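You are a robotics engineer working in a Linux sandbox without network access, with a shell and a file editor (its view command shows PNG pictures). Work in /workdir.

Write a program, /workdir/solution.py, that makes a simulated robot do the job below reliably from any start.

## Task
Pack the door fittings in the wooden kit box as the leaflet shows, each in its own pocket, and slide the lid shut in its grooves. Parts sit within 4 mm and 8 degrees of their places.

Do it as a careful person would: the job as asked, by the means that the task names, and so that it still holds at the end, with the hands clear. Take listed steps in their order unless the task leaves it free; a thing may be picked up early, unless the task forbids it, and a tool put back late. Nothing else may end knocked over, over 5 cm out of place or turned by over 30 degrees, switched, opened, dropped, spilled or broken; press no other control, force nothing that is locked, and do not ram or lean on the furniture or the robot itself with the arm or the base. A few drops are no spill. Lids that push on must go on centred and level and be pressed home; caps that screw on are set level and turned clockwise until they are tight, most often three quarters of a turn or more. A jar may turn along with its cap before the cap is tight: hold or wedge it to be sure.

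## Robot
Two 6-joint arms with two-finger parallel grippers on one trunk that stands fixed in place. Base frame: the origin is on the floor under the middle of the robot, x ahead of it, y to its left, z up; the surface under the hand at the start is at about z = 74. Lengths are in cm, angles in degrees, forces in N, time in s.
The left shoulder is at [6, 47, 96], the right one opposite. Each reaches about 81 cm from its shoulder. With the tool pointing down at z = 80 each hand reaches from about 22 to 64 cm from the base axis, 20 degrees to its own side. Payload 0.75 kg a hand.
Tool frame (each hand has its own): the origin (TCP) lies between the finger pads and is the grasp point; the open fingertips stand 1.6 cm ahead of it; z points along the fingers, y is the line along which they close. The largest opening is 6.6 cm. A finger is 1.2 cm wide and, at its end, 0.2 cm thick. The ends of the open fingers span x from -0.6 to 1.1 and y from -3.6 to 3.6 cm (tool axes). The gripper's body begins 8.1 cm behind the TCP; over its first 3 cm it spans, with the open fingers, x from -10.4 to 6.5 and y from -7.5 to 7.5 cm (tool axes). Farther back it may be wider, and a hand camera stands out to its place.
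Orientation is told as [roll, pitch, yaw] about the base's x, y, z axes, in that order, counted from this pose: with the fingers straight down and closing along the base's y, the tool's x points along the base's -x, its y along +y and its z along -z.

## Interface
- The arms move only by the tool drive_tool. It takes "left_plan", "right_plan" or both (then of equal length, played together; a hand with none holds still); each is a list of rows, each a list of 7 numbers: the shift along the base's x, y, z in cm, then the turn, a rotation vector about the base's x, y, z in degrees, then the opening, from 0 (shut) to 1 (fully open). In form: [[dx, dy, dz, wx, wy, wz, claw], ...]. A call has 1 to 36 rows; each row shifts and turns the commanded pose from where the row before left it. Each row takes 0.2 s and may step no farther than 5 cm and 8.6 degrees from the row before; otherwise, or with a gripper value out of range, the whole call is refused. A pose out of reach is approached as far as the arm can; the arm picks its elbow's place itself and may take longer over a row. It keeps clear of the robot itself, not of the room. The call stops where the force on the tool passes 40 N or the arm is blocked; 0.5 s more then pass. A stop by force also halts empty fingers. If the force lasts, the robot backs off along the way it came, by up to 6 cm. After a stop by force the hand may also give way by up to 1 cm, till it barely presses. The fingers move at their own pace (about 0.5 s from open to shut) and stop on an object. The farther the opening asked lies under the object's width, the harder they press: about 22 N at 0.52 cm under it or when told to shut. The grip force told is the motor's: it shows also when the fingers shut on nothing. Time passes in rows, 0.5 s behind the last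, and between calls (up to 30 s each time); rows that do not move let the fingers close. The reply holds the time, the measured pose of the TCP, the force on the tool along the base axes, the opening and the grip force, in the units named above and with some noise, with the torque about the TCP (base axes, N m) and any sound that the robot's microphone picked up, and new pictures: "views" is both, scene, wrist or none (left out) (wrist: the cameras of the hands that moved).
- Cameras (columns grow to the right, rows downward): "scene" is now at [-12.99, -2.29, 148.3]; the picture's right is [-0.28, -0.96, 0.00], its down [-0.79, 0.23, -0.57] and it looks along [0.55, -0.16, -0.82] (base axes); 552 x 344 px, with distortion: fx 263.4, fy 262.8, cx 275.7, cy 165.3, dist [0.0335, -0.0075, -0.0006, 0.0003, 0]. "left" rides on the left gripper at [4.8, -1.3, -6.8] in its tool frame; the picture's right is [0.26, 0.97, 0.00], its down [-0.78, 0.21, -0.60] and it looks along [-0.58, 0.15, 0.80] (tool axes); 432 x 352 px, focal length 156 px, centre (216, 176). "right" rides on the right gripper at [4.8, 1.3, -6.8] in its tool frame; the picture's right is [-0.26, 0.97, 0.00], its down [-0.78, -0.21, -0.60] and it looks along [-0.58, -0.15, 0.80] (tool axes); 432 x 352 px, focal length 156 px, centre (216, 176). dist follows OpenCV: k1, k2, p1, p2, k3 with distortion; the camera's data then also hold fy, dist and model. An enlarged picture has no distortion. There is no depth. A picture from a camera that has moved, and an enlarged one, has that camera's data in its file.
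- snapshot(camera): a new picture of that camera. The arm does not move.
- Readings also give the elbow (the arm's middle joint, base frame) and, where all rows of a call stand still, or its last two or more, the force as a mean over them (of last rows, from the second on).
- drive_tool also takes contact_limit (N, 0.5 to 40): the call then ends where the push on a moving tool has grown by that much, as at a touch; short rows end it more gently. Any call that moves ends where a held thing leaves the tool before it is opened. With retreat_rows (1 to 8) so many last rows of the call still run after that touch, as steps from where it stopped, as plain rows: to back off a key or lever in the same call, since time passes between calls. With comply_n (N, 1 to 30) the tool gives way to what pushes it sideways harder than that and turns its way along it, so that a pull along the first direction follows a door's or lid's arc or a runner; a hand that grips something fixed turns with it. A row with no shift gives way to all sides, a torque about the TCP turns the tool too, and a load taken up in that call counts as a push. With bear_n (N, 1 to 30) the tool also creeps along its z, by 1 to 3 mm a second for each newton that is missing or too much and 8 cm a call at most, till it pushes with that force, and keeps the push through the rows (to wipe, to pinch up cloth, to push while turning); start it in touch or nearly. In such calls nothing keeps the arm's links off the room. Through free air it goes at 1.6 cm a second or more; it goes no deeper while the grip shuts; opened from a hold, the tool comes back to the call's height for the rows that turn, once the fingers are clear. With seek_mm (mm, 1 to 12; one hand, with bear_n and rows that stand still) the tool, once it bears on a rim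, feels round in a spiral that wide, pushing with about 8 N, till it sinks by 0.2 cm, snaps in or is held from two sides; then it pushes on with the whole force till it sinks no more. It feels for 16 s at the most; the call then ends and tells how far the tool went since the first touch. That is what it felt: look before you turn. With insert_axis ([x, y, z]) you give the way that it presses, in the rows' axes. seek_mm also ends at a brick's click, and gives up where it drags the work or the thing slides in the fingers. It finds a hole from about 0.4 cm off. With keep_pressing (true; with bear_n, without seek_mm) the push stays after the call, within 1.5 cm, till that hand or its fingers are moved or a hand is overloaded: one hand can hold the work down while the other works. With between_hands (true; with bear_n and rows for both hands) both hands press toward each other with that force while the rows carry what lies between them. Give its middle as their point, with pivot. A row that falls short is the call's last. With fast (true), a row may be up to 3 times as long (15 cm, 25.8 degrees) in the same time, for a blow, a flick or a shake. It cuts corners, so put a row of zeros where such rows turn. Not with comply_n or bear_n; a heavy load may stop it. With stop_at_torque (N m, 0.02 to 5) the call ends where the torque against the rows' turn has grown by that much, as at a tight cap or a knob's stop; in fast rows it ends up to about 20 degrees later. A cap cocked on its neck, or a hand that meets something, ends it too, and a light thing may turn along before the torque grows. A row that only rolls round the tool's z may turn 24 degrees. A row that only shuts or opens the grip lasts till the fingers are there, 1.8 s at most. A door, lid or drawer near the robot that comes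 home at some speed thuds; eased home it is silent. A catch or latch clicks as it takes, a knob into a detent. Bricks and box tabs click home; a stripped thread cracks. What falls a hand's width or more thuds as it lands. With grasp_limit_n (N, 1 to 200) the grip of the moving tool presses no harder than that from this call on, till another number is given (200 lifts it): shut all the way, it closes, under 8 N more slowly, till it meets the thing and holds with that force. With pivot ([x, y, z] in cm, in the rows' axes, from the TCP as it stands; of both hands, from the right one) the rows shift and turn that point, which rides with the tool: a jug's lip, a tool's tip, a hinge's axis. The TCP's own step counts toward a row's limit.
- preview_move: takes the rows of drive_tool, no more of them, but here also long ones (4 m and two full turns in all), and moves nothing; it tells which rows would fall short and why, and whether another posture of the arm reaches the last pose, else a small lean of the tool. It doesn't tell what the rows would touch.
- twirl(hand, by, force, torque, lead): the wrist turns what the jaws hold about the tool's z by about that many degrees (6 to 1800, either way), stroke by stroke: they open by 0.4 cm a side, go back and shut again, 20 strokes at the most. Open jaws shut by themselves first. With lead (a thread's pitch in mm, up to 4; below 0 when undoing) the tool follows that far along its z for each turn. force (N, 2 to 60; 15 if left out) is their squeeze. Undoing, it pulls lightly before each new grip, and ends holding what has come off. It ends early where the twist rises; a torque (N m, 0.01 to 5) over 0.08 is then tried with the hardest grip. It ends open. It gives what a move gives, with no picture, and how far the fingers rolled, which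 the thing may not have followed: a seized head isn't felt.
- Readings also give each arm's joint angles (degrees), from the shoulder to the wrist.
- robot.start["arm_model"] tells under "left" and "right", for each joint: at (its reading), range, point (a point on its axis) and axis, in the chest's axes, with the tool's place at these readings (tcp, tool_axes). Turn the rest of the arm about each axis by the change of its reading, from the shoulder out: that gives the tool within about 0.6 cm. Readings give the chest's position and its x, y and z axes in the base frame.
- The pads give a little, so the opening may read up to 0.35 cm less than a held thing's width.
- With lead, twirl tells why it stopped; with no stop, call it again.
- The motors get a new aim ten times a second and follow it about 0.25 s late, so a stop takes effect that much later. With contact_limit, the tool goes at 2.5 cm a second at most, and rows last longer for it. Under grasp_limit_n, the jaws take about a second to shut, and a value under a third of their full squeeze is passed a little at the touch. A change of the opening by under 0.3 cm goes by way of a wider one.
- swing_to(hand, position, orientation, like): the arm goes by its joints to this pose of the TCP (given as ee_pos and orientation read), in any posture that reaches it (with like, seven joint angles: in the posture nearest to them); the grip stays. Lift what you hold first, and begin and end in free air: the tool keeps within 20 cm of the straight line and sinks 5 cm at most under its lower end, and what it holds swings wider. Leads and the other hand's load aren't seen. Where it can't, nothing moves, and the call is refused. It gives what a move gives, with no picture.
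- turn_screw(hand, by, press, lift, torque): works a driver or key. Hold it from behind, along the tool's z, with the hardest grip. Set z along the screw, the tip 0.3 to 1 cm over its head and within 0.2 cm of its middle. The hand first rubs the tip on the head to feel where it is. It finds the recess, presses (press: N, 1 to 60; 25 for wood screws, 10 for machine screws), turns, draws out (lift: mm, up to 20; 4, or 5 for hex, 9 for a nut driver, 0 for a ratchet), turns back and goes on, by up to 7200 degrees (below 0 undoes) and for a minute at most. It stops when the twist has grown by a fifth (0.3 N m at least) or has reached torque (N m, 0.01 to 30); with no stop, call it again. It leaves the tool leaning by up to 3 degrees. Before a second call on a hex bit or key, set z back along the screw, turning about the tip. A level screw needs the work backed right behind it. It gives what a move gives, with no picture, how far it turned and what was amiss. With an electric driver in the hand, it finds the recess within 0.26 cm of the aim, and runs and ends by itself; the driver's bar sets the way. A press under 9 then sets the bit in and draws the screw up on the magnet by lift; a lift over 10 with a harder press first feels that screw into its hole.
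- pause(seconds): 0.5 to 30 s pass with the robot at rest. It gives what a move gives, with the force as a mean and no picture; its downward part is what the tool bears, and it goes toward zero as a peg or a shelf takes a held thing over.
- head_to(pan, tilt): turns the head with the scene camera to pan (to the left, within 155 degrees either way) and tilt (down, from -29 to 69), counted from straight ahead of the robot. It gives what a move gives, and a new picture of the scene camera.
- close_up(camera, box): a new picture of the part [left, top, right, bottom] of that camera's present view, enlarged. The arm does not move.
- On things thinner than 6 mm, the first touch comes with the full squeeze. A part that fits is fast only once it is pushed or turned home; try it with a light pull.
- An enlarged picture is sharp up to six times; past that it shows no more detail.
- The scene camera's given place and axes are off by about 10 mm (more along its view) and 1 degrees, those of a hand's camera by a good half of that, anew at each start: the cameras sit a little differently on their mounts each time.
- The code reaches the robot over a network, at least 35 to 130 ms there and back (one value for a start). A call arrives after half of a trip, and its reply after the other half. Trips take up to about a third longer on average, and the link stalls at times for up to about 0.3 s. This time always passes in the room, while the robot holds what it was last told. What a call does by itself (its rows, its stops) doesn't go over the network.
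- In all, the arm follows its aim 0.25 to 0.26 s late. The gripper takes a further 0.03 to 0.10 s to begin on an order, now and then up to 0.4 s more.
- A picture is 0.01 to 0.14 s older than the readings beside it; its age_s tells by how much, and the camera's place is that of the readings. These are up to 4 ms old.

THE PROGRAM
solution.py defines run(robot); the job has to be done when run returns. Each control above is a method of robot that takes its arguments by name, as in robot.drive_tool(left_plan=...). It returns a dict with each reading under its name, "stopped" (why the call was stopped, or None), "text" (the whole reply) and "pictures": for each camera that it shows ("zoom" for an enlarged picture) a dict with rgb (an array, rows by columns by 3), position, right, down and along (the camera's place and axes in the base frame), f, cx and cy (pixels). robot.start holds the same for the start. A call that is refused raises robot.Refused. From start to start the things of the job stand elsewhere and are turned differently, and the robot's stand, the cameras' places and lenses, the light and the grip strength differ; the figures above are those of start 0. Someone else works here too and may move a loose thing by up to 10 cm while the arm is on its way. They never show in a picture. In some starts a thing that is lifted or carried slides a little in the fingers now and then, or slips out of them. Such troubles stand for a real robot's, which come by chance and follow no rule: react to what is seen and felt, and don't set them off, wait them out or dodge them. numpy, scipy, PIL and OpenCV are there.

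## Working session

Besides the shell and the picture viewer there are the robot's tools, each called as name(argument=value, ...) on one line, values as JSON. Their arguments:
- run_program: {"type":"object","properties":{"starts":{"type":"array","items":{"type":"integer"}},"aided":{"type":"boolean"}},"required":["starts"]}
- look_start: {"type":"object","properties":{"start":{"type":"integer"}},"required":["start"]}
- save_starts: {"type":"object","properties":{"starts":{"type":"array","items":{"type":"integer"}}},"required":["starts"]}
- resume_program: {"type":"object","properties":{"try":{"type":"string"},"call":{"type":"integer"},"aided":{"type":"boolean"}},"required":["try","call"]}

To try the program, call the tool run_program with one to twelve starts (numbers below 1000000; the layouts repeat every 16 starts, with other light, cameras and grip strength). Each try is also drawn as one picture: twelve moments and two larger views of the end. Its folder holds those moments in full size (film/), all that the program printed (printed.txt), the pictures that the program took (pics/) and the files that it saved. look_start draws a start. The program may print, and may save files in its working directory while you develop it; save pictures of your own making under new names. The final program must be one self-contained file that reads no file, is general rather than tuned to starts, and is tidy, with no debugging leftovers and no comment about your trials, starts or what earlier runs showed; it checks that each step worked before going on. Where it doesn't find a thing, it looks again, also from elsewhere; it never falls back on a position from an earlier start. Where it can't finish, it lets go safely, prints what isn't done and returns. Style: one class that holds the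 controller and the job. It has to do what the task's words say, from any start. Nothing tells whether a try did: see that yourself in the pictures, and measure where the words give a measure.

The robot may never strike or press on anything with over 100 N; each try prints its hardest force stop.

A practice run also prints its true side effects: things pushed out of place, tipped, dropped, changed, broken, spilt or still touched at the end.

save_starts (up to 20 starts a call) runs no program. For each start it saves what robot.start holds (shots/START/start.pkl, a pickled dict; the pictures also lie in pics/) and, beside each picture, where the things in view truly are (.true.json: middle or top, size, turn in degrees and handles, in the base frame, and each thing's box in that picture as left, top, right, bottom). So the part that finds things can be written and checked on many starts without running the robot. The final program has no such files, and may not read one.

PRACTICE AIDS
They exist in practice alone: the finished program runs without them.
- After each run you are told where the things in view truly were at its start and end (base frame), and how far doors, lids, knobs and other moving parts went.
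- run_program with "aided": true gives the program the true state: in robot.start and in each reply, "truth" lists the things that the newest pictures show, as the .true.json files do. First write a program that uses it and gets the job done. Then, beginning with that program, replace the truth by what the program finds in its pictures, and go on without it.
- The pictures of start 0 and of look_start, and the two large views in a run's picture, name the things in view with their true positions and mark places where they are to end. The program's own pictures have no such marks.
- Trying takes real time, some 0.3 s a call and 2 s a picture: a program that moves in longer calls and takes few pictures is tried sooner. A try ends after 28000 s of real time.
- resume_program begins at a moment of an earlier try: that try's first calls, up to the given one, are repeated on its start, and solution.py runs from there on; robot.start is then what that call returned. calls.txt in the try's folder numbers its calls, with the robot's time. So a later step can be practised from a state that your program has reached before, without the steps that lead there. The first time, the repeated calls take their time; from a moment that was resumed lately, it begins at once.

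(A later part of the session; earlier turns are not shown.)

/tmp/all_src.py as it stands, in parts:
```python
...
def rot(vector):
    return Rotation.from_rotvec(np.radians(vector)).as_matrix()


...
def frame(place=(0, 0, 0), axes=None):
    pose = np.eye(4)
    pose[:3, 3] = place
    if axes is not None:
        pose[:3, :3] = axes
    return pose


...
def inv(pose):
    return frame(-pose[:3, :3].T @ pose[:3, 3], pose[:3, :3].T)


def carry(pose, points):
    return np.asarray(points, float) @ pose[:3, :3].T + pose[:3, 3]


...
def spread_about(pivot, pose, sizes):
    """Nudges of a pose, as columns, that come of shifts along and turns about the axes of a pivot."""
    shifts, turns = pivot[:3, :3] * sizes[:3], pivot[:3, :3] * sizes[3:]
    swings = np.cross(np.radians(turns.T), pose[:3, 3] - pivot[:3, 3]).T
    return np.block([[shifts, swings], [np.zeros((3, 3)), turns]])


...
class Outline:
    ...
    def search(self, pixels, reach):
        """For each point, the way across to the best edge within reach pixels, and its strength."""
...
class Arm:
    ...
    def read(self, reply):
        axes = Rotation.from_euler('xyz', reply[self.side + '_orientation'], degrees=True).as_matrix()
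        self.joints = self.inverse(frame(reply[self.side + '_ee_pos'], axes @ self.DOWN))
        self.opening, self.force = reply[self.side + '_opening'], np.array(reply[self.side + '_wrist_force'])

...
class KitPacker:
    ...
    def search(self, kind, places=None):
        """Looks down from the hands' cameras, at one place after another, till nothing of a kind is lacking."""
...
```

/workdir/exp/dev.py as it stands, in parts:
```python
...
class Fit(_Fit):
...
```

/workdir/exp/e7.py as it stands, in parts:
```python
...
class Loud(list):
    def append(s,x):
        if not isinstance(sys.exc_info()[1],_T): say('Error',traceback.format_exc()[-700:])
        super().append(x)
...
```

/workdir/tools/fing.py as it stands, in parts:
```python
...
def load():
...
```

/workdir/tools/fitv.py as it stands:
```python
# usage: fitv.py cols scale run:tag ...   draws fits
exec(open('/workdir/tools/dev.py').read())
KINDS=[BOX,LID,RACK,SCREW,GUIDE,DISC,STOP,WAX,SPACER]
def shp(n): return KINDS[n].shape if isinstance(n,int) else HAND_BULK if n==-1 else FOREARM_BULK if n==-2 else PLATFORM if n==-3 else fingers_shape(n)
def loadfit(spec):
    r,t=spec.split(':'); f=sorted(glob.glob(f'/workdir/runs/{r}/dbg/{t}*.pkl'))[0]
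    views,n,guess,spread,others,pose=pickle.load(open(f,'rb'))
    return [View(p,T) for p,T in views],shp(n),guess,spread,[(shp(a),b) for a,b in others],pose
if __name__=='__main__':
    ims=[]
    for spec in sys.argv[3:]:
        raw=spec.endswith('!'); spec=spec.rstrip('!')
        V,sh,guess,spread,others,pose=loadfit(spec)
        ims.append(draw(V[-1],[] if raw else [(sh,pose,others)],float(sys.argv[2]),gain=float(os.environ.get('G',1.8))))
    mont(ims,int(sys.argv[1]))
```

run_program(starts=[33,39,45,54,50,44,40,47], aided=true)

```text
start 33: the program ran to its end; ended at 900 s after 419 calls; force stops 0; side effects: none; picture: runs/031_start33/film.png
truly, at the start (base frame, cm): wooden kit box middle [61.1, -4.4, 77.4], turned 88.0 degrees; sliding lid middle [36.2, -4.5, 75.2], turned -89.0 degrees; wall spacer middle [33.6, 21.5, 75.9], turned 154.0 degrees; wall spacer middle [43.5, 19.3, 75.9], turned -159.0 degrees; wall spacer middle [30.0, 15.2, 75.9], turned -120.0 degrees; wall spacer middle [43.0, 13.7, 75.9], turned -45.0 degrees; coach screw middle [33.9, 26.9, 74.6], turned -97.0 degrees; coach screw middle [62.2, 20.8, 74.6], turned -103.0 degrees; coach screw middle [49.0, 32.7, 74.6], turned -79.0 degrees; coach screw middle [61.3, 13.4, 74.6], turned -86.0 degrees; track stop middle [52.4, -30.0, 75.8], turned -150.0 degrees; track stop middle [61.0, -37.4, 75.8], turned 142.0 degrees; anti-jump disc middle [46.0, -33.1, 74.9], turned 157.0 degrees; anti-jump disc middle [65.0, -29.3, 74.9], turned -58.0 degrees; floor guide middle [50.9, -23.9, 75.7], turned 114.0 degrees; wax pot middle [37.0, -32.5, 76.3], turned -146.0 degrees
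truly, at the end (base frame, cm): wooden kit box middle [34.8, -8.6, 77.4], turned 94.0 degrees; sliding lid middle [35.2, -8.6, 80.8], turned -86.0 degrees; wall spacer middle [29.4, -10.9, 76.5], turned 101.0 degrees; wall spacer middle [29.9, -15.5, 76.5], turned -108.0 degrees; wall spacer middle [30.1, -20.0, 76.5], turned 37.0 degrees; wall spacer middle [29.1, -6.3, 76.5], turned -101.0 degrees; coach screw middle [39.9, -19.9, 76.3], turned 98.0 degrees; coach screw middle [39.1, -12.3, 76.6], turned 93.0 degrees; track stop middle [33.9, 1.3, 76.4], turned -87.0 degrees; track stop middle [34.5, -5.8, 76.4], turned 94.0 degrees; anti-jump disc middle [40.1, -7.0, 76.1], turned -179.0 degrees; anti-jump disc middle [39.7, -1.9, 76.1], turned -26.0 degrees; floor guide middle [39.2, 3.0, 76.3], turned -86.0 degrees; wax pot middle [28.9, 1.1, 76.9], turned -91.0 degrees

start 39: the program ran to its end; ended at 1737 s after 720 calls; force stops 0; side effects: kit screw3 on the floor; picture: runs/031_start39/film.png
truly, at the start (base frame, cm): wooden kit box middle [58.0, 6.4, 77.4], turned -87.0 degrees; sliding lid middle [35.6, 1.2, 75.2], turned -89.0 degrees; wall spacer middle [30.9, 39.8, 75.9], turned -24.0 degrees; wall spacer middle [34.7, 28.6, 75.9], turned 160.0 degrees; wall spacer middle [33.5, 21.2, 75.9], turned 99.0 degrees; wall spacer middle [39.7, 38.4, 75.9], turned 169.0 degrees; coach screw middle [63.4, 30.8, 74.6], turned 143.0 degrees; coach screw middle [52.2, 41.4, 74.6], turned 82.0 degrees; coach screw middle [40.6, 29.7, 74.6], turned 175.0 degrees; coach screw middle [42.4, 42.8, 74.6], turned -86.0 degrees; track stop middle [56.3, -15.3, 75.8], turned 52.0 degrees; track stop middle [63.8, -18.8, 75.8], turned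 162.0 degrees; anti-jump disc middle [49.0, -33.3, 74.9], turned -35.0 degrees; anti-jump disc middle [35.3, -22.4, 74.9], turned 7.0 degrees; floor guide middle [46.6, -17.5, 75.7], turned -179.0 degrees; wax pot middle [41.3, -26.3, 76.3], turned 165.0 degrees
truly, at the end (base frame, cm): wooden kit box middle [35.6, 0.9, 77.4], turned -90.0 degrees; sliding lid middle [29.8, -33.1, 75.2], turned -84.0 degrees; wall spacer middle [41.1, -1.7, 76.5], turned -137.0 degrees; wall spacer middle [41.0, 2.9, 76.5], turned 167.0 degrees; wall spacer middle [41.0, 12.2, 76.5], turned -39.0 degrees; wall spacer middle [41.0, 7.6, 76.5], turned 139.0 degrees; coach screw middle [31.9, 12.6, 76.0], turned -90.0 degrees; coach screw middle [31.9, 7.0, 76.0], turned -90.0 degrees; coach screw middle [32.0, 9.8, 76.0], turned -89.0 degrees; track stop middle [35.9, -1.9, 76.4], turned -89.0 degrees; track stop middle [35.9, -9.1, 76.4], turned 90.0 degrees; anti-jump disc middle [30.2, -5.5, 76.1], turned -12.0 degrees; anti-jump disc middle [30.2, -0.3, 76.1], turned 14.0 degrees; floor guide middle [30.5, -10.4, 76.3], turned 90.0 degrees; wax pot middle [40.9, -9.0, 76.9], turned -120.0 degrees
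solution.py:1032: RuntimeWarning: Mean of empty slice.
  mean = (small[0] + 1e-7 * values[weights > 0].mean(0)) / (small[1][..., None] + 1e-7)
  ret = um.true_divide(
Not done: the lid is not shut. Still to be packed: 1 x coach screw.
Last trouble: the coach screw is not where it was.

start 45: the program ran to its end; ended at 907 s after 442 calls; force stops 0; side effects: none; picture: runs/031_start45/film.png
truly, at the start (base frame, cm): wooden kit box middle [54.8, 6.8, 77.4], turned -95.0 degrees; sliding lid middle [32.5, 5.1, 75.2], turned -87.0 degrees; wall spacer middle [26.7, 24.8, 75.9], turned -16.0 degrees; wall spacer middle [26.7, 33.0, 75.9], turned -55.0 degrees; wall spacer middle [32.6, 26.5, 75.9], turned -110.0 degrees; wall spacer middle [26.8, 39.0, 75.9], turned -61.0 degrees; coach screw middle [48.2, 42.6, 76.0], turned -90.0 degrees; coach screw middle [37.5, 38.3, 74.6], turned -87.0 degrees; coach screw middle [55.8, 36.5, 74.6], turned 160.0 degrees; coach screw middle [42.6, 29.7, 74.6], turned -126.0 degrees; track stop middle [41.7, -28.8, 75.8], turned -48.0 degrees; track stop middle [50.1, -14.1, 75.8], turned -121.0 degrees; anti-jump disc middle [29.6, -28.0, 74.9], turned 158.0 degrees; anti-jump disc middle [70.1, -19.8, 74.9], turned -106.0 degrees; floor guide middle [41.2, -17.7, 75.7], turned 92.0 degrees; wax pot middle [28.0, -19.4, 76.3], turned 145.0 degrees
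truly, at the end (base frame, cm): wooden kit box middle [48.5, -0.1, 77.4], turned -90.0 degrees; sliding lid middle [48.1, 0.0, 80.8], turned -90.0 degrees; wall spacer middle [54.0, 2.0, 76.5], turned -24.0 degrees; wall spacer middle [54.0, -2.8, 76.5], turned -137.0 degrees; coach screw middle [44.8, 6.1, 76.0], turned -90.0 degrees; coach screw middle [45.0, 3.3, 76.0], turned -90.0 degrees; track stop middle [48.7, -2.8, 76.4], turned -90.0 degrees; track stop middle [48.7, -10.0, 76.4], turned 91.0 degrees; anti-jump disc middle [43.3, -1.3, 76.1], turned 173.0 degrees; anti-jump disc middle [43.2, -6.4, 76.1], turned 48.0 degrees; floor guide middle [43.3, -11.4, 76.3], turned 90.0 degrees; screw rest middle [48.2, 37.5, 75.0], turned -90.0 degrees; nylon wheel middle [29.0, -80.5, 74.9], turned -90.0 degrees; nylon wheel middle [29.8, -90.0, 74.9], turned -90.0 degrees

start 54: the program ran to its end; ended at 900 s after 438 calls; force stops 1, the hardest at 50 N; side effects: none; picture: runs/031_start54/film.png
truly, at the start (base frame, cm): wooden kit box middle [54.5, -0.3, 77.4], turned -93.0 degrees; sliding lid middle [32.6, -4.1, 75.2], turned -95.0 degrees; wall spacer middle [32.5, 36.4, 75.9], turned -34.0 degrees; wall spacer middle [36.0, 27.3, 75.9], turned 162.0 degrees; wall spacer middle [40.2, 19.2, 75.9], turned -92.0 degrees; wall spacer middle [32.7, 21.5, 75.9], turned -146.0 degrees; coach screw middle [27.5, 21.1, 74.6], turned 174.0 degrees; coach screw middle [58.6, 29.8, 74.6], turned -85.0 degrees; coach screw middle [51.6, 35.2, 74.6], turned 90.0 degrees; coach screw middle [57.8, 22.9, 74.6], turned 150.0 degrees; track stop middle [58.7, -20.7, 75.8], turned 113.0 degrees; track stop middle [52.5, -38.5, 75.8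], turned -114.0 degrees; anti-jump disc middle [37.0, -36.3, 74.9], turned -81.0 degrees; anti-jump disc middle [26.1, -34.1, 74.9], turned -26.0 degrees; floor guide middle [41.1, -29.4, 75.7], turned -84.0 degrees; wax pot middle [60.3, -33.5, 76.3], turned -171.0 degrees
truly, at the end (base frame, cm): wooden kit box middle [47.8, -6.8, 77.4], turned -88.0 degrees; sliding lid middle [47.4, -6.7, 80.8], turned -88.0 degrees; wall spacer middle [53.5, -9.3, 76.5], turned -116.0 degrees; wall spacer middle [53.3, -4.6, 76.5], turned 127.0 degrees; wall spacer middle [53.0, 4.7, 76.5], turned 71.0 degrees; coach screw middle [43.9, 2.2, 76.0], turned -88.0 degrees; coach screw middle [44.0, -0.6, 76.0], turned -88.0 degrees; coach screw middle [44.1, -3.5, 76.0], turned -88.0 degrees; coach screw middle [43.8, 5.0, 76.0], turned -89.0 degrees; track stop middle [48.4, -16.6, 76.4], turned 92.0 degrees; track stop middle [48.1, -9.5, 76.4], turned -88.0 degrees; anti-jump disc middle [42.8, -13.2, 76.1], turned -36.0 degrees; anti-jump disc middle [42.6, -8.1, 76.1], turned -5.0 degrees; wax pot middle [53.4, -16.7, 76.9], turned -138.0 degrees; nylon wheel middle [29.0, -90.5, 74.9], turned -90.0 degrees

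start 50: the program ran to its end; ended at 968 s after 474 calls; force stops 0; side effects: none; picture: runs/031_start50/film.png
truly, at the start (base frame, cm): wooden kit box middle [64.5, -10.9, 77.4], turned -96.0 degrees; sliding lid middle [40.7, -15.9, 75.2], turned -91.0 degrees; wall spacer middle [48.2, 18.9, 75.9], turned -108.0 degrees; wall spacer middle [35.4, 23.9, 75.9], turned 99.0 degrees; wall spacer middle [38.7, 4.1, 75.9], turned -113.0 degrees; wall spacer middle [44.9, 24.5, 75.9], turned 102.0 degrees; coach screw middle [68.3, 16.7, 74.6], turned 72.0 degrees; coach screw middle [58.2, 19.2, 76.0], turned -90.0 degrees; coach screw middle [47.9, 10.7, 74.6], turned 154.0 degrees; coach screw middle [55.5, 26.5, 74.6], turned -85.0 degrees; track stop middle [60.2, -33.1, 75.8], turned 96.0 degrees; track stop middle [41.9, -36.4, 75.8], turned 17.0 degrees; anti-jump disc middle [49.6, -39.5, 74.9], turned 95.0 degrees; anti-jump disc middle [44.7, -48.6, 74.9], turned -152.0 degrees; floor guide middle [71.9, -33.5, 75.7], turned -50.0 degrees; wax pot middle [65.7, -36.9, 76.3], turned -20.0 degrees
truly, at the end (base frame, cm): wooden kit box middle [48.1, -5.1, 77.4], turned -89.0 degrees; sliding lid middle [47.7, -5.0, 80.8], turned 91.0 degrees; wall spacer middle [53.5, -2.8, 76.5], turned -105.0 degrees; wall spacer middle [53.7, -7.5, 76.5], turned 158.0 degrees; wall spacer middle [53.4, 1.8, 76.5], turned 105.0 degrees; track stop middle [48.3, -7.8, 76.4], turned -89.0 degrees; track stop middle [48.4, -15.0, 76.4], turned 91.0 degrees; floor guide middle [43.2, -16.4, 76.3], turned -88.0 degrees; wax pot middle [53.6, -14.9, 76.9], turned -26.0 degrees

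start 44: the program ran to its end; ended at 1035 s after 486 calls; force stops 0; side effects: none; picture: runs/031_start44/film.png
truly, at the start (base frame, cm): wooden kit box middle [59.5, -11.7, 77.4], turned -83.0 degrees; sliding lid middle [36.9, -10.7, 75.2], turned -91.0 degrees; wall spacer middle [35.2, 16.1, 75.9], turned 121.0 degrees; wall spacer middle [30.9, 9.8, 75.9], turned 144.0 degrees; wall spacer middle [47.3, 22.8, 75.9], turned 111.0 degrees; wall spacer middle [41.3, 8.7, 75.9], turned 110.0 degrees; coach screw middle [38.6, 23.6, 74.6], turned 89.0 degrees; coach screw middle [42.6, 15.1, 74.6], turned 70.0 degrees; coach screw middle [67.3, 12.3, 74.6], turned -48.0 degrees; coach screw middle [46.0, 27.8, 74.6], turned -88.0 degrees; track stop middle [55.8, -34.9, 75.8], turned -31.0 degrees; track stop middle [63.6, -40.8, 75.8], turned -102.0 degrees; anti-jump disc middle [49.3, -42.9, 74.9], turned 127.0 degrees; anti-jump disc middle [31.5, -31.3, 74.9], turned -99.0 degrees; floor guide middle [37.5, -47.1, 75.7], turned 168.0 degrees; wax pot middle [41.3, -40.8, 76.3], turned 0.0 degrees
truly, at the end (base frame, cm): wooden kit box middle [48.5, -8.1, 77.4], turned -89.0 degrees; sliding lid middle [48.1, -8.0, 80.8], turned -89.0 degrees; wall spacer middle [53.9, -6.0, 76.5], turned 61.0 degrees; wall spacer middle [53.8, -1.5, 76.5], turned 45.0 degrees; wall spacer middle [54.0, -10.5, 76.5], turned 148.0 degrees; track stop middle [48.7, -10.8, 76.4], turned -89.0 degrees; track stop middle [48.8, -18.0, 76.4], turned 91.0 degrees; anti-jump disc middle [43.2, -14.5, 76.1], turned -95.0 degrees; floor guide middle [43.4, -19.5, 76.3], turned -89.0 degrees; wax pot middle [53.9, -18.0, 76.9], turned 68.0 degrees

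start 40: the program ran to its end; ended at 887 s after 428 calls; force stops 0; side effects: none; picture: runs/031_start40/film.png
truly, at the start (base frame, cm): wooden kit box middle [59.0, -6.5, 77.4], turned -85.0 degrees; sliding lid middle [37.2, -4.0, 75.2], turned -91.0 degrees; wall spacer middle [33.6, 16.6, 75.9], turned -40.0 degrees; wall spacer middle [71.1, 20.9, 75.9], turned 149.0 degrees; wall spacer middle [45.4, 18.4, 75.9], turned -1.0 degrees; wall spacer middle [39.9, 19.2, 75.9], turned -46.0 degrees; coach screw middle [29.1, 19.5, 74.6], turned 1.0 degrees; coach screw middle [64.7, 16.9, 74.6], turned 28.0 degrees; coach screw middle [46.3, 29.2, 74.6], turned 166.0 degrees; coach screw middle [33.0, 28.5, 74.6], turned -168.0 degrees; track stop middle [31.0, -23.4, 75.8], turned 19.0 degrees; track stop middle [69.3, -44.9, 75.8], turned 50.0 degrees; anti-jump disc middle [43.7, -28.5, 74.9], turned -30.0 degrees; anti-jump disc middle [46.2, -34.8, 74.9], turned 140.0 degrees; floor guide middle [64.1, -28.5, 75.7], turned -45.0 degrees; wax pot middle [28.9, -38.3, 76.3], turned 108.0 degrees
truly, at the end (base frame, cm): wooden kit box middle [48.0, -8.9, 77.4], turned -89.0 degrees; sliding lid middle [47.6, -8.8, 80.8], turned -89.0 degrees; wall spacer middle [53.2, 2.5, 76.5], turned 180.0 degrees; wall spacer middle [53.5, -11.3, 76.5], turned -167.0 degrees; wall spacer middle [53.3, -2.1, 76.5], turned -27.0 degrees; wall spacer middle [53.4, -6.8, 76.5], turned -59.0 degrees; wax pot middle [53.5, -18.8, 76.9], turned 178.0 degrees

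start 47: the program ran to its end; ended at 872 s after 428 calls; force stops 0; side effects: none; picture: runs/031_start47/film.png
truly, at the start (base frame, cm): wooden kit box middle [59.7, -4.5, 77.4], turned -94.0 degrees; sliding lid middle [37.7, -6.3, 75.2], turned -90.0 degrees; wall spacer middle [43.2, 21.2, 75.9], turned -55.0 degrees; wall spacer middle [43.3, 13.7, 75.9], turned 1.0 degrees; wall spacer middle [32.5, 27.2, 75.9], turned 36.0 degrees; wall spacer middle [36.8, 20.8, 75.9], turned -116.0 degrees; coach screw middle [55.3, 28.1, 76.0], turned -94.0 degrees; coach screw middle [62.9, 14.4, 74.6], turned -79.0 degrees; coach screw middle [44.4, 30.7, 74.6], turned 72.0 degrees; coach screw middle [63.2, 23.4, 74.6], turned 171.0 degrees; track stop middle [63.8, -43.1, 75.8], turned 149.0 degrees; track stop middle [54.7, -32.0, 75.8], turned -165.0 degrees; anti-jump disc middle [32.2, -28.0, 74.9], turned 1.0 degrees; anti-jump disc middle [45.3, -43.1, 74.9], turned 132.0 degrees; floor guide middle [50.7, -25.1, 75.7], turned 45.0 degrees; wax pot middle [69.2, -37.0, 76.3], turned -81.0 degrees
truly, at the end (base frame, cm): wooden kit box middle [48.9, -9.1, 77.4], turned -91.0 degrees; sliding lid middle [48.5, -9.0, 80.8], turned -91.0 degrees; wall spacer middle [54.5, 2.0, 76.5], turned 167.0 degrees; wall spacer middle [54.5, -7.2, 76.5], turned -11.0 degrees; wall spacer middle [54.3, -11.9, 76.5], turned -43.0 degrees; coach screw middle [45.3, 0.0, 76.0], turned -91.0 degrees; coach screw middle [45.2, -5.6, 76.0], turned -91.0 degrees; coach screw middle [45.3, -2.8, 76.0], turned -91.0 degrees; coach screw middle [45.4, 2.8, 76.0], turned -91.0 degrees; track stop middle [48.9, -18.9, 76.4], turned 89.0 degrees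; track stop middle [49.0, -11.7, 76.4], turned -91.0 degrees; anti-jump disc middle [43.5, -10.2, 76.1], turned 19.0 degrees; anti-jump disc middle [43.4, -15.3, 76.1], turned 167.0 degrees; floor guide middle [43.5, -20.3, 76.3], turned -91.0 degrees; wax pot middle [54.0, -19.2, 76.9], turned -159.0 degrees
```

```bash
cd /workdir; for s in 33 39 45 54 50 44 40 47; do echo "== $s"; grep -E "SPOIL|inspect coach|TROUBLE|STOP|check_packing|Error" runs/031_start$s/out.txt | cut -c1-150 | head -24; done
```

```text
== 33
[79 250] SPOIL 0
[90 272]   inspect coach screw seated True TRUE [ 0.2  -0.76  0.3 ] yaw 5 tilt 7
[112 331]   inspect coach screw seated True TRUE [ 0.   -0.06  0.  ] yaw 0 tilt 0
[130 378] SPOIL 2
[140 396]   inspect coach screw seated True TRUE [0.1  0.14 0.  ] yaw 0 tilt 0
[158 444] SPOIL 3
[168 464]   inspect coach screw seated True TRUE [-0.5  -0.36  0.6 ] yaw 0 tilt 3
[393 842]   inspect coach screw seated True TRUE [-0.6  -0.46  0.6 ] yaw 0 tilt 2
[393 842]   check_packing empty 0 TRUE-OFF ['coach screw [ 0.16 -0.9   0.3 ] tilt 7', 'coach screw [-0.55 -0.51  0.6 ] tilt 2']
== 39
[68 227] SPOIL 0
[69 229]   STOP stopped in row 9 (left hand): the held thing left the tool; the commanded pose is now the measured one
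[69 229] TROUBLE stopped in row 9 (left hand): the held thing left the tool; the commanded pose is now the measured one in ['pack', 'insert', 'travel'
[81 258] TROUBLE the coach screw is not where it was in ['pack', 'take', 'examine', 'sight']
[93 291] TROUBLE the coach screw is not where it was in ['pack', 'take', 'examine', 'sight']
[104 326] TROUBLE the coach screw is not where it was in ['pack', 'take', 'examine', 'sight']
[131 382]   inspect coach screw seated True TRUE [0.04 0.24 0.  ] yaw 0 tilt 2
[148 418]   inspect coach screw seated True TRUE [0.04 0.1  0.  ] yaw 0 tilt 0
[152 429] SPOIL 2
[162 449]   inspect coach screw seated False TRUE [-0.06  0.35  0.3 ] yaw 0 tilt 3
[179 479]   inspect coach screw seated True TRUE [ 0.1  -0.06  0.  ] yaw 0 tilt 60
[186 510] TROUBLE the coach screw is not where it was in ['pack', 'take', 'examine', 'sight']
[202 558] TROUBLE the coach screw is not where it was in ['pack', 'take', 'examine', 'sight']
[214 588] TROUBLE the coach screw is not where it was in ['pack', 'take', 'examine', 'sight']
[232 644] TROUBLE a coach screw is not to be found in ['persist', 'pack', 'pack', 'next_part']
[242 668] TROUBLE the coach screw is not where it was in ['pack', 'take', 'examine', 'sight']
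[253 697] TROUBLE the coach screw is not where it was in ['pack', 'take', 'examine', 'sight']
[265 726] TROUBLE the coach screw is not where it was in ['pack', 'take', 'examine', 'sight']
[276 758] TROUBLE the coach screw is not where it was in ['pack', 'take', 'examine', 'sight']
[506 1149]   check_packing empty 1 TRUE-OFF ['coach screw [ 0.07 -0.01  0.  ] tilt 60', 'coach screw [-2.73 -0.01  0.  ] tilt 60']
[513 1181] TROUBLE the coach screw is not where it was in ['pack', 'take', 'examine', 'sight']
[525 1214] TROUBLE the coach screw is not where it was in ['pack', 'take', 'examine', 'sight']
[538 1250] TROUBLE the coach screw is not where it was in ['pack', 'take', 'examine', 'sight']
[549 1282] TROUBLE the coach screw is not where it was in ['pack', 'take', 'examine', 'sight']
== 45
[78 250] SPOIL 0
[88 265]   inspect coach screw seated False TRUE [ 0.13 -0.06  0.3 ] yaw 2 tilt 7
[105 295]   inspect coach screw seated True TRUE [ 0.   -0.16  0.  ] yaw 0 tilt 30
[122 330]   inspect coach screw seated True TRUE [ 0.1  -0.06  0.  ] yaw 0 tilt 30
[126 341] SPOIL 2
[136 357]   inspect coach screw seated False TRUE [0.1  0.34 0.3 ] yaw -1 tilt 3
[153 386]   inspect coach screw seated False TRUE [0.   0.04 0.  ] yaw 0 tilt 0
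[170 415]   inspect coach screw seated True TRUE [ 0.1  -0.06  0.  ] yaw 0 tilt 0
[184 445] SPOIL 3
[194 461]   inspect coach screw seated False TRUE [ 0.   -0.06  0.3 ] yaw 0 tilt 6
[211 492]   inspect coach screw seated False TRUE [0.   0.14 0.  ] yaw 0 tilt 60
[228 523]   inspect coach screw seated True TRUE [0.06 0.08 0.  ] yaw 0 tilt 60
[413 830]   check_packing empty 0 TRUE-OFF ['coach screw [-0.07 -0.05  0.  ] tilt 30', 'coach screw [-0.07 -0.03  0.  ] tilt 30', 'coach screw [0.03 0
== 54
[76 244] SPOIL 0
[86 262]   inspect coach screw seated False TRUE [ 0.17 -0.26  0.3 ] yaw 3 tilt 7
[103 291]   inspect coach screw seated True TRUE [-0.04  0.03  0.  ] yaw 0 tilt 58
[120 326]   inspect coach screw seated True TRUE [-0.14 -0.12  0.  ] yaw 0 tilt 0
[124 340] SPOIL 2
[134 356]   inspect coach screw seated False TRUE [-0.04  0.33  0.3 ] yaw 3 tilt 34
[151 386]   inspect coach screw seated True TRUE [ 0.03 -0.08  0.  ] yaw 0 tilt 30
[161 411]   STOP stopped in row 2 (left hand): the force on the tool passed its limit at 50 N (the readings are from after the stop); the commanded po
[166 422] SPOIL 3
[177 443]   inspect coach screw seated False TRUE [ 0.03 -0.18  0.3 ] yaw 1 tilt 7
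[194 473]   inspect coach screw seated True TRUE [-0.07 -0.08  0.  ] yaw 1 tilt 0
[409 826]   check_packing empty 0 TRUE-OFF ['coach screw [ 0.02 -0.15  0.  ] tilt 60', 'coach screw [ 0.02 -0.06  0.  ] tilt 30']
== 50
[88 270] SPOIL 0
[98 289]   inspect coach screw seated False TRUE [ 0.16 -0.06  0.3 ] yaw 3 tilt 6
[115 319]   inspect coach screw seated True TRUE [-0.08 -0.08  0.  ] yaw -179 tilt 120
[137 361]   inspect coach screw seated False TRUE [ 0.02 -0.08  0.  ] yaw -1 tilt 0
[154 391]   inspect coach screw seated True TRUE [ 0.08 -0.03  0.  ] yaw 1 tilt 0
[159 401] SPOIL 2
[169 418]   inspect coach screw seated False TRUE [0.07 0.21 0.2 ] yaw -1 tilt 5
[191 456]   inspect coach screw seated True TRUE [-0.02  0.11  0.  ] yaw -1 tilt 0
[205 492] SPOIL 3
[215 507]   inspect coach screw seated False TRUE [ 0.1  -0.24  0.3 ] yaw 0 tilt 7
[232 535]   inspect coach screw seated True TRUE [0.08 0.06 0.  ] yaw -1 tilt 0
[377 786] TROUBLE the wall spacer is not where it was in ['pack', 'take', 'examine', 'sight']
[445 896]   check_packing empty 0 TRUE-OFF ['coach screw [-0.09 -0.1   0.  ] tilt 120']
== 44
[67 217] SPOIL 0
[77 237]   inspect coach screw seated False TRUE [ 0.1  -0.36  0.3 ] yaw 2 tilt 7
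[101 291]   inspect coach screw seated True TRUE [0.06 0.03 0.  ] yaw 0 tilt 60
[120 334]   inspect coach screw seated True TRUE [0.06 0.08 0.  ] yaw 0 tilt 0
[124 343] SPOIL 2
[134 363]   inspect coach screw seated False TRUE [-0.04  0.23  0.3 ] yaw 0 tilt 4
[151 392]   inspect coach screw seated True TRUE [ 0.06 -0.07  0.  ] yaw 0 tilt 0
[151 392] TROUBLE there is no way to grip the coach screw in ['persist', 'pack', 'pack', 'take']
[155 403] TROUBLE there is no way to touch the coach screw in ['g', 'drag', 'g', 'plan_drag']
[164 416] TROUBLE there is no way to grip the coach screw in ['persist', 'pack', 'pack', 'take']
[180 456] TROUBLE there is no way to grip the coach screw in ['persist', 'pack', 'pack', 'take']
[211 534] SPOIL 3
[221 551]   inspect coach screw seated False TRUE [ 0.07 -0.12  0.3 ] yaw 0 tilt 7
[240 594]   inspect coach screw seated True TRUE [-0.04 -0.02  0.  ] yaw 0 tilt 0
[459 969]   check_packing empty 0 TRUE-OFF ['coach screw [-0.02 -0.13  0.  ] tilt 60']
== 40
[65 222] SPOIL 0
[75 239]   inspect coach screw seated False TRUE [ 0.13 -0.37  0.3 ] yaw 2 tilt 7
[92 269]   inspect coach screw seated True TRUE [-0.08 -0.08  0.  ] yaw 0 tilt 26
[109 303]   inspect coach screw seated False TRUE [-0.01 -0.14  0.  ] yaw 1 tilt 0
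[126 334]   inspect coach screw seated True TRUE [-0.02 -0.04  0.  ] yaw 0 tilt 0
[130 346] SPOIL 2
[140 363]   inspect coach screw seated False TRUE [0.06 0.41 0.3 ] yaw -1 tilt 4
[157 394]   inspect coach screw seated True TRUE [ 0.05 -0.2   0.  ] yaw 1 tilt 0
[162 407] SPOIL 3
[172 425]   inspect coach screw seated False TRUE [ 0.07 -0.3   0.3 ] yaw 0 tilt 7
[189 455]   inspect coach screw seated True TRUE [-0.11 -0.05  0.  ] yaw 0 tilt 30
[400 820]   check_packing empty 0 TRUE-OFF ['coach screw [-0.15  0.08  0.  ] tilt 30', 'coach screw [-0.13 -0.03  0.  ] tilt 30']
== 47
[67 221] SPOIL 0
[77 237]   inspect coach screw seated False TRUE [ 0.23 -0.27  0.3 ] yaw 3 tilt 7
[103 281]   inspect coach screw seated True TRUE [0.02 0.03 0.  ] yaw 0 tilt 0
[120 314]   inspect coach screw seated True TRUE [-0.08  0.02  0.  ] yaw 0 tilt 0
[124 324] SPOIL 2
[134 342]   inspect coach screw seated False TRUE [0.01 0.42 0.3 ] yaw 1 tilt 35
[151 371]   inspect coach screw seated True TRUE [-0.07 -0.08  0.  ] yaw 0 tilt 30
[155 382] SPOIL 3
[165 398]   inspect coach screw seated False TRUE [ 0.03 -0.18  0.3 ] yaw 2 tilt 7
[182 428]   inspect coach screw seated True TRUE [ 0.03 -0.08  0.  ] yaw 0 tilt 0
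[201 469] TROUBLE the floor guide is not in its pocket in ['pack', 'pack', 'g', 'inspect']
[400 806]   check_packing empty 0 TRUE-OFF ['coach screw [-0.02 -0.    0.  ] tilt 30']
```

```bash
cd /workdir; grep -E "^\[(90|168|393) " runs/031_start33/out.txt | cut -c1-150; python3 tools/fitv.py 3 1.2 $(ls runs/031_start33/dbg | grep -E "^(090|168|393)_.*screw" | awk -F_ '!s[$1]++{print "031_start33:"$1"_"$2}') $(ls runs/031_start33/dbg | grep -E "^(090|168|393)_.*screw" | awk -F_ '!s[$1]++{print "031_start33:"$1"_"$2"!"}'); grep -E "^\[(6[0-9]|7[0-9]|8[0-1]) " runs/031_start39/out.txt | cut -c1-190
```

```text
[90 272]     fit 090_230_screw 0.65 64 [-0.01 -0.   -0.01  0.    0.52  0.92]
[90 272]     fit 090_231_screw 0.52 55 [ 0.    0.13 -0.1  -0.23  1.16  2.46]
[90 272]     fit 090_232_screw 0.61 76 [ 0.    0.14 -0.11 -0.12  0.69  1.33]
[90 272]     fit 090_233_screw 0.00 0 [ 0.65 -0.35 -1.49  0.01  0.07  1.6 ]
[90 272]   sits True [-0.    0.01 -0.01] 1
[90 272]   inspect coach screw seated True TRUE [ 0.2  -0.76  0.3 ] yaw 5 tilt 7
[90 272] CK 90 pack
[168 464]     fit 168_288_screw 0.45 70 [ 0.02 -0.18  0.17 -0.    0.7   1.28]
[168 464]     fit 168_289_screw 0.37 58 [ 0.02 -0.04  0.04 -0.23  1.31  2.35]
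[168 464]     fit 168_290_screw 0.42 71 [-0.04 -0.08  0.05 -0.32  1.63  3.29]
[168 464]     fit 168_291_screw 0.40 65 [-0.25 -0.24  0.13 -0.05 -2.98  3.97]
[168 464]   sits True [-0.18 -0.02  0.17] 1
[168 464]   inspect coach screw seated True TRUE [-0.5  -0.36  0.6 ] yaw 0 tilt 3
[168 464] CK 168 pack
[393 842]     fit 393_451_screw 0.69 93 [ 0.04 -0.22 -0.22 -0.01 -0.46  0.4 ]
[393 842]     fit 393_452_screw 0.21 34 [-0.01  0.03  0.02 -0.03 -0.21  0.3 ]
[393 842]     fit 393_453_screw 0.24 33 [ 0.01  0.03  0.01 -0.07 -0.4   0.64]
[393 842]     fit 393_454_screw 0.88 150 [ 0.39 -0.56  0.46 -0.02 -1.43 -0.13]
[393 842]   sits True [-0.22 -0.04 -0.22] 0
[393 842]   inspect coach screw seated True TRUE [-0.6  -0.46  0.6 ] yaw 0 tilt 2
[393 842]     fit 393_455_guide 0.87 132 [-0.03 -0.08 -0.03 -0.2  -0.18 -0.  ]
[393 842]   sits True [-0.09  0.03 -0.03] 0
[393 842]   check_packing empty 0 TRUE-OFF ['coach screw [ 0.16 -0.9   0.3 ] tilt 7', 'coach screw [-0.55 -0.51  0.6 ] tilt 2']
[393 842] CK 393 lid
[63 210]   search box lacking 0
[63 210]   search lid lacking 0
[63 210] CK 63 pack
[64 221]     fit 064_254_spacer 0.88 58 [ 0.04 -0.1   0.12  0.02 -0.04  0.  ]
[65 221]     fit 065_255_screw 0.92 121 [ 0.04 -0.08  0.14  0.02  0.05  0.19]
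[65 221]     fit 065_256_screw 0.45 65 [-0.02 -0.01 -0.02 -0.01  0.03 -2.13]
[67 226]   settle miss(tool) [-0.08  0.01  0.16] [-0.17 -0.23  0.04]
[68 227]   grip coach screw at [42.29 42.61 74.59] left cost 5.1 tilt 20 final True op 1.7->0.78 held-plan [ 0.12  0.    0.13 -0.    0.39  0.  ]
[68 227] SPOIL 0
[69 229]   STOP stopped in row 9 (left hand): the held thing left the tool; the commanded pose is now the measured one
[69 229] TROUBLE stopped in row 9 (left hand): the held thing left the tool; the commanded pose is now the measured one in ['pack', 'insert', 'travel', 'follow']
[72 234]   search coach screw lacking 3
[78 238]   search box lacking 0
[78 238]   search lid lacking 0
[78 238] stock lid:0.2 box:0.4 spacer:0.3 spacer:0.3 spacer:0.3 spacer:0.2 screw:0.3 pot:0.4 disc:0.2 stop:0.3 stop:0.3 disc:0.3 guide:0.4 screw:0.3 screw:0.3 screw:42.5[ 40.63 -12.84  76.09
[78 238]   recover 
[78 238] CK 78 pack
[80 258]     fit 080_283_guide 0.58 32 [ 0.06  0.09  0.04  0.    0.21 -0.12]
[81 258]     fit 081_284_screw 0.00 0 [0. 0. 0. 0. 0. 0.]
[81 258]     fit 081_285_screw 0.00 0 [0. 0. 0. 0. 0. 0.]
[81 258]     fit 081_286_screw 0.00 0 [0. 0. 0. 0. 0. 0.]
[81 258]     fit 081_287_screw 0.00 0 [0. 0. 0. 0. 0. 0.]
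[81 258] TROUBLE the coach screw is not where it was in ['pack', 'take', 'examine', 'sight']
```

View /tmp/a.png

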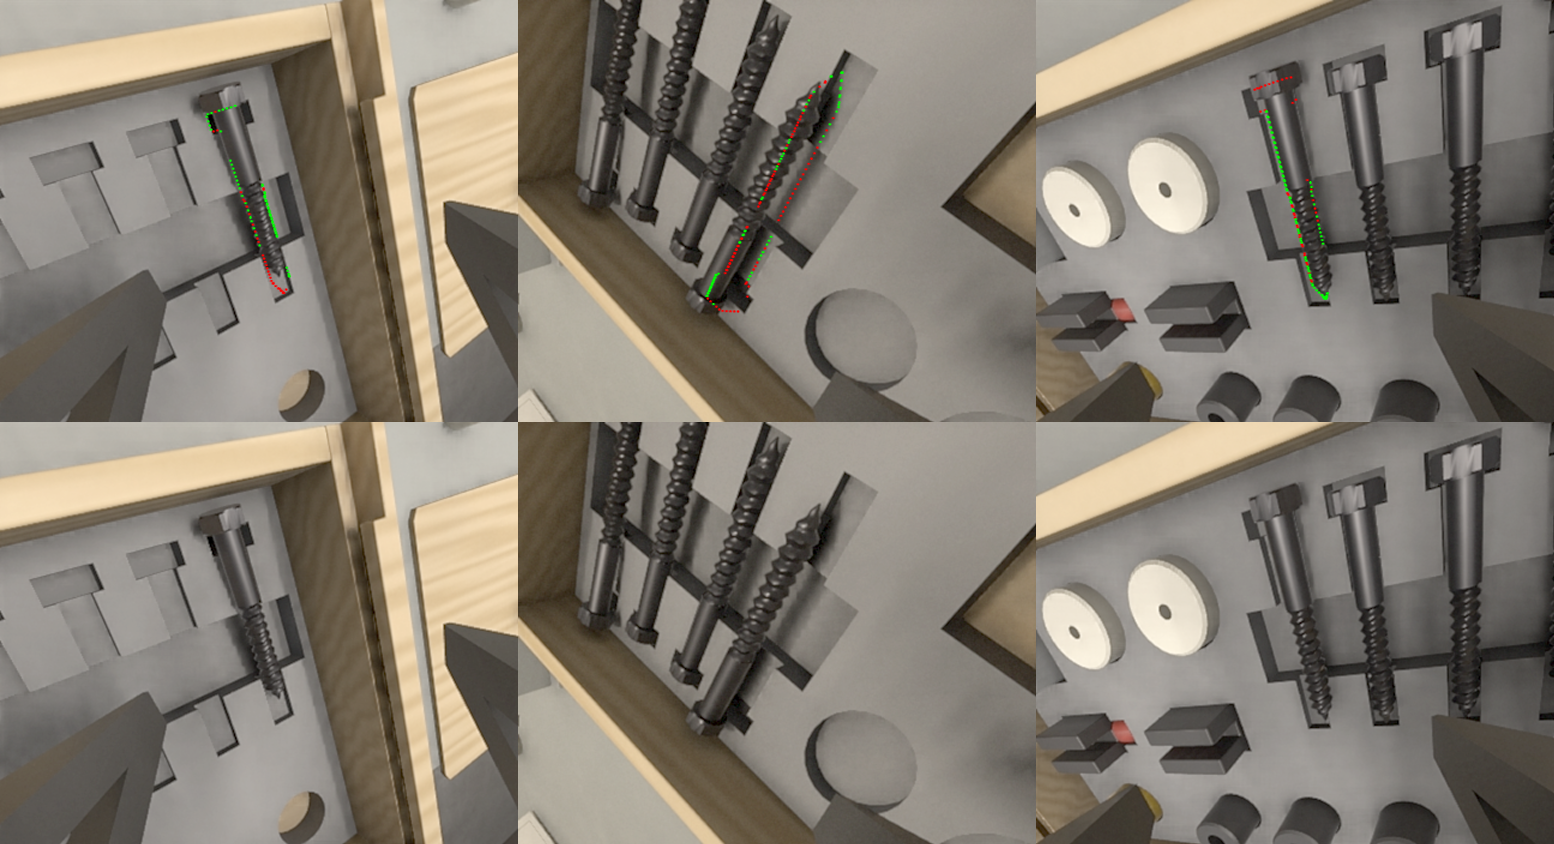

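```bash
cd /workdir; cat > tools/insp.py <<'EOF'
# offline test of the screw inspection hypotheses (side views)
import re,sys,glob
A=sys.argv[1:]
exec(open('/workdir/tools/fitv.py').read().split("if __name__")[0])
cases=[]
for f in sorted(sum((glob.glob(f'/workdir/runs/{a}_*/out.txt') for a in A),[])):
    L=open(f).read().split('\n')
    for i,l in enumerate(L):
        m=re.search(r'\[(\d+) \d+\]   inspect coach screw seated (\w+) TRUE \[(.*)\] yaw (\S+) tilt (\S+)',l)
        if not m: continue
        tags=[re.search(r'fit (\S+)',x).group(1) for x in L[max(i-9,0):i] if x.startswith(f'[{m.group(1)} ') and 'fit' in x and 'screw' in x]
        if tags: cases.append((f.split('/')[-2],tags[0],m.group(2),np.array(m.group(3).split(),float),float(m.group(5))))
out=[]
for run,tag,said,true,tilt in cases:
    V,sh,guess,spread,others,pose=loadfit(f'{run}:{tag}')
    free=np.r_[np.ones(3),1,0,1]+.01
    res=[]
    for dy,z,p,sz in ((0,0,0,(0.06,0.06,0.08,1,1,1)),(-0.3,.32,-5.5,(0.08,0.25,0.08,1,1,2)),(0.3,.3,-4.5,(0.08,0.25,0.08,1,1,2)),(0,.62,-2.2,(0.5,0.5,0.1,1.5,1,5))):
        g=guess@frame((0,dy,z),rot((p,0,0)))
        f=Fit(V,sh,g,spread_about(g,g,free*sz),others); res.append((f.share,f.found,inv(guess)@f.pose))
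    out.append((run,tag,said,true,tilt,res))
pickle.dump(out,open('/tmp/insp.pkl','wb'))
for bad in (0,1):
    rows=[o for o in out if (o[3][2]>.15)==bad]; print('BAD' if bad else 'ok',len(rows))
    rows.sort(key=lambda o:(max(r[0] for r in o[5][1:])-o[5][0][0])*(1 if bad else -1))
    for run,tag,said,true,tilt,res in rows[:12]: print(' ',run[9:],tag[:7],said[0],true,' | '.join(f"{s:.2f} {n} z{p[2,3]:.2f}" for s,n,p in res))
    print(np.percentile([o[5][0][0] for o in rows],[0,10,25,50,75,90,100]))
EOF
time python3 tools/insp.py 031
```

```text
ok 33
  45 211_361 F [0.   0.14 0.  ] 0.51 52 z-0.02 | 0.63 78 z0.26 | 0.68 70 z0.28 | 0.69 81 z0.63
  45 153_313 F [0.   0.04 0.  ] 0.76 108 z0.05 | 0.83 125 z0.29 | 0.86 123 z0.32 | 0.83 110 z0.67
  50 137_255 F [ 0.02 -0.08  0.  ] 0.61 103 z0.04 | 0.64 107 z0.28 | 0.65 108 z0.30 | 0.71 122 z0.51
  47 151_303 T [-0.07 -0.08  0.  ] 0.71 112 z-0.03 | 0.70 103 z0.26 | 0.71 98 z0.25 | 0.77 111 z0.53
  45 122_286 T [ 0.1  -0.06  0.  ] 0.87 77 z-0.01 | 0.88 97 z0.26 | 0.90 103 z0.26 | 0.79 81 z0.60
  40 109_266 F [-0.01 -0.14  0.  ] 0.79 115 z0.03 | 0.82 121 z0.28 | 0.64 101 z0.30 | 0.81 110 z0.70
  45 105_271 T [ 0.   -0.16  0.  ] 0.83 81 z-0.04 | 0.84 117 z0.27 | 0.85 89 z0.25 | 0.84 104 z0.63
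  44 120_276 T [0.06 0.08 0.  ] 0.72 109 z0.11 | 0.68 106 z0.31 | 0.72 114 z0.32 | 0.74 112 z0.65
  39 148_394 T [0.04 0.1  0.  ] 0.85 83 z-0.00 | 0.85 113 z0.23 | 0.81 109 z0.28 | 0.86 107 z0.63
  45 228_378 T [0.06 0.08 0.  ] 0.71 110 z0.08 | 0.61 100 z0.29 | 0.67 102 z0.28 | 0.71 107 z0.58
  39 131_378 T [0.04 0.24 0.  ] 0.80 82 z0.00 | 0.81 101 z0.20 | 0.78 77 z0.20 | 0.80 102 z0.66
  33 112_250 T [ 0.   -0.06  0.  ] 0.65 108 z0.06 | 0.65 108 z0.27 | 0.62 109 z0.27 | 0.62 106 z0.61
[0.51 0.66 0.75 0.8  0.84 0.88 0.91]
BAD 22
  33 168_288 T [-0.5  -0.36  0.6 ] 0.45 70 z0.17 | 0.41 68 z0.44 | 0.42 70 z0.35 | 0.40 66 z0.59
  44 134_289 F [-0.04  0.23  0.3 ] 0.87 151 z0.07 | 0.91 152 z0.25 | 0.91 161 z0.27 | 0.86 152 z0.49
  50 169_286 F [0.07 0.21 0.2 ] 0.82 142 z0.06 | 0.86 151 z0.25 | 0.86 153 z0.29 | 0.81 146 z0.47
  47 134_286 F [0.01 0.42 0.3 ] 0.73 122 z0.13 | 0.77 119 z0.26 | 0.78 132 z0.29 | 0.73 130 z0.50
  45 194_345 F [ 0.   -0.06  0.3 ] 0.77 124 z0.15 | 0.82 134 z0.30 | 0.71 105 z0.31 | 0.78 124 z0.55
  39 162_407 F [-0.06  0.35  0.3 ] 0.86 146 z0.06 | 0.90 139 z0.23 | 0.92 157 z0.28 | 0.88 153 z0.48
  54 134_290 F [-0.04  0.33  0.3 ] 0.70 122 z0.11 | 0.79 131 z0.25 | 0.80 142 z0.30 | 0.74 133 z0.53
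  40 140_292 F [0.06 0.41 0.3 ] 0.67 111 z0.26 | 0.77 124 z0.34 | 0.78 124 z0.33 | 0.69 107 z0.66
  44 221_386 F [ 0.07 -0.12  0.3 ] 0.76 109 z0.18 | 0.89 150 z0.31 | 0.72 99 z0.34 | 0.78 110 z0.61
  50 098_219 F [ 0.16 -0.06  0.3 ] 0.64 61 z-0.02 | 0.80 90 z0.24 | 0.80 90 z0.26 | 0.78 86 z0.45
  45 088_254 F [ 0.13 -0.06  0.3 ] 0.73 79 z-0.01 | 0.90 127 z0.21 | 0.76 98 z0.25 | 0.71 110 z0.62
  47 077_232 F [ 0.23 -0.27  0.3 ] 0.63 62 z-0.02 | 0.82 90 z0.22 | 0.56 60 z0.23 | 0.73 71 z0.65
[0.43 0.48 0.57 0.65 0.73 0.81 0.87]
real	0m49.845s
user	0m42.570s
sys	0m5.153s
```

```bash
cd /workdir; cat > /tmp/s.py <<'EOF'
import sys
exec(open('/workdir/tools/fitv.py').read().split("if __name__")[0])
out=pickle.load(open('/tmp/insp.pkl','rb')); rows=[]
for run,tag,said,true,tilt,res in out:
    V,sh,guess,*_=loadfit(f'{run}:{tag}'); cam=carry(inv(guess),V[0].pose[:3,3]); f=[]
    for s,n,p in res:
        pts=carry(p,[(0,-3,0),(0,3,0)]); q=cam+(pts-cam)*(cam[2]/(cam[2]-pts[:,2:])); f.append((s,-np.sign(cam[0])*q[0,0],-np.sign(cam[0])*q[1,0],q[0,1]+3,q[1,1]-3))
    b=max(f); rows.append((true[2]>.15,b[1],run[9:],tag[:3],true,round(np.degrees(np.arctan2(cam[0],cam[2]))),np.round(b,2),np.round(f[0],2)))
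rows.sort(key=lambda r:(r[0],r[1]))
ok=[r for r in rows if not r[0]]; bad=[r for r in rows if r[0]]
for r in ok[:4]+ok[-8:]+bad[:11]: print('BAD' if r[0] else 'ok ',*r[2:])
print(np.percentile([r[1] for r in ok],[10,50,90]),np.percentile([r[1] for r in bad],[10,50,90]))
EOF
python3 /tmp/s.py
```

```text
ok  47 103 [0.02 0.03 0.  ] 26 [ 0.88 -0.08 -0.06 -0.04 -0.05] [ 0.88 -0.08 -0.06 -0.04 -0.05]
ok  44 101 [0.06 0.03 0.  ] 27 [ 0.78 -0.08 -0.06  0.04 -0.02] [ 0.78 -0.08 -0.06  0.04 -0.02]
ok  40 189 [-0.11 -0.05  0.  ] -27 [ 0.81 -0.06 -0.07 -0.07 -0.1 ] [ 0.81 -0.06 -0.07 -0.07 -0.1 ]
ok  50 115 [-0.08 -0.08  0.  ] 20 [ 0.84 -0.05  0.05 -0.01 -0.05] [ 0.84 -0.05  0.05 -0.01 -0.05]
ok  40 092 [-0.08 -0.08  0.  ] 27 [ 0.71  0.06  0.09 -0.09 -0.06] [ 0.71  0.06  0.09 -0.09 -0.06]
ok  45 228 [0.06 0.08 0.  ] -25 [ 0.71  0.08  0.12 -0.06  0.09] [ 0.71  0.11  0.12 -0.1  -0.05]
ok  33 112 [ 0.   -0.06  0.  ] 25 [ 0.65  0.08  0.14 -0.26  0.07] [0.65 0.11 0.13 0.05 0.08]
ok  54 103 [-0.04  0.03  0.  ] 27 [ 0.79  0.09  0.12 -0.09 -0.03] [ 0.79  0.09  0.12 -0.09 -0.03]
ok  40 109 [-0.01 -0.14  0.  ] -26 [ 0.82  0.09  0.01 -0.02 -0.08] [ 0.79  0.1   0.02 -0.1  -0.09]
ok  39 179 [ 0.1  -0.06  0.  ] -26 [ 0.8   0.09  0.11  0.01 -0.  ] [ 0.8   0.09  0.11  0.01 -0.  ]
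ok  44 120 [0.06 0.08 0.  ] -26 [0.74 0.11 0.13 0.01 0.21] [ 0.72  0.14  0.13 -0.05 -0.01]
ok  45 153 [0.   0.04 0.  ] 26 [ 0.86  0.12  0.01 -0.05 -0.07] [ 0.76  0.15  0.   -0.14 -0.12]
BAD 33 393 [-0.6  -0.46  0.6 ] -25 [ 0.89 -0.32 -0.38 -0.35 -0.19] [ 0.69 -0.29 -0.35 -0.06 -0.16]
BAD 44 077 [ 0.1  -0.36  0.3 ] 5 [ 0.69 -0.22 -0.03 -0.72 -0.42] [ 0.47 -0.19 -0.07 -0.01 -0.  ]
BAD 50 098 [ 0.16 -0.06  0.3 ] 21 [ 0.8  -0.11 -0.02 -0.32 -0.1 ] [ 0.64 -0.07 -0.02 -0.08 -0.1 ]
BAD 33 090 [ 0.2  -0.76  0.3 ] 27 [ 0.85 -0.06  0.03 -0.68 -0.74] [ 0.65 -0.07  0.06  0.01  0.02]
BAD 47 077 [ 0.23 -0.27  0.3 ] 27 [ 0.82 -0.03 -0.06 -0.2  -0.29] [ 0.63 -0.09  0.03 -0.11 -0.11]
BAD 54 086 [ 0.17 -0.26  0.3 ] 27 [ 0.86  0.01 -0.08 -0.18 -0.32] [ 0.6  -0.03  0.01 -0.05 -0.06]
BAD 45 088 [ 0.13 -0.06  0.3 ] 27 [ 0.9   0.04 -0.03 -0.14 -0.28] [ 0.73 -0.04  0.08 -0.04 -0.04]
BAD 40 075 [ 0.13 -0.37  0.3 ] 27 [ 0.75  0.16 -0.01 -0.36 -0.43] [ 0.55 -0.05  0.09  0.01  0.04]
BAD 33 168 [-0.5  -0.36  0.6 ] 24 [ 0.45  0.18  0.35 -0.12 -0.08] [ 0.45  0.18  0.35 -0.12 -0.08]
BAD 39 162 [-0.06  0.35  0.3 ] -25 [0.92 0.28 0.09 0.1  0.35] [0.86 0.27 0.11 0.06 0.1 ]
BAD 50 169 [0.07 0.21 0.2 ] -26 [ 0.86  0.28  0.07 -0.01  0.24] [ 0.82  0.28  0.09 -0.05 -0.02]
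[-0.05  0.01  0.09] [-0.1   0.28  0.47]
```

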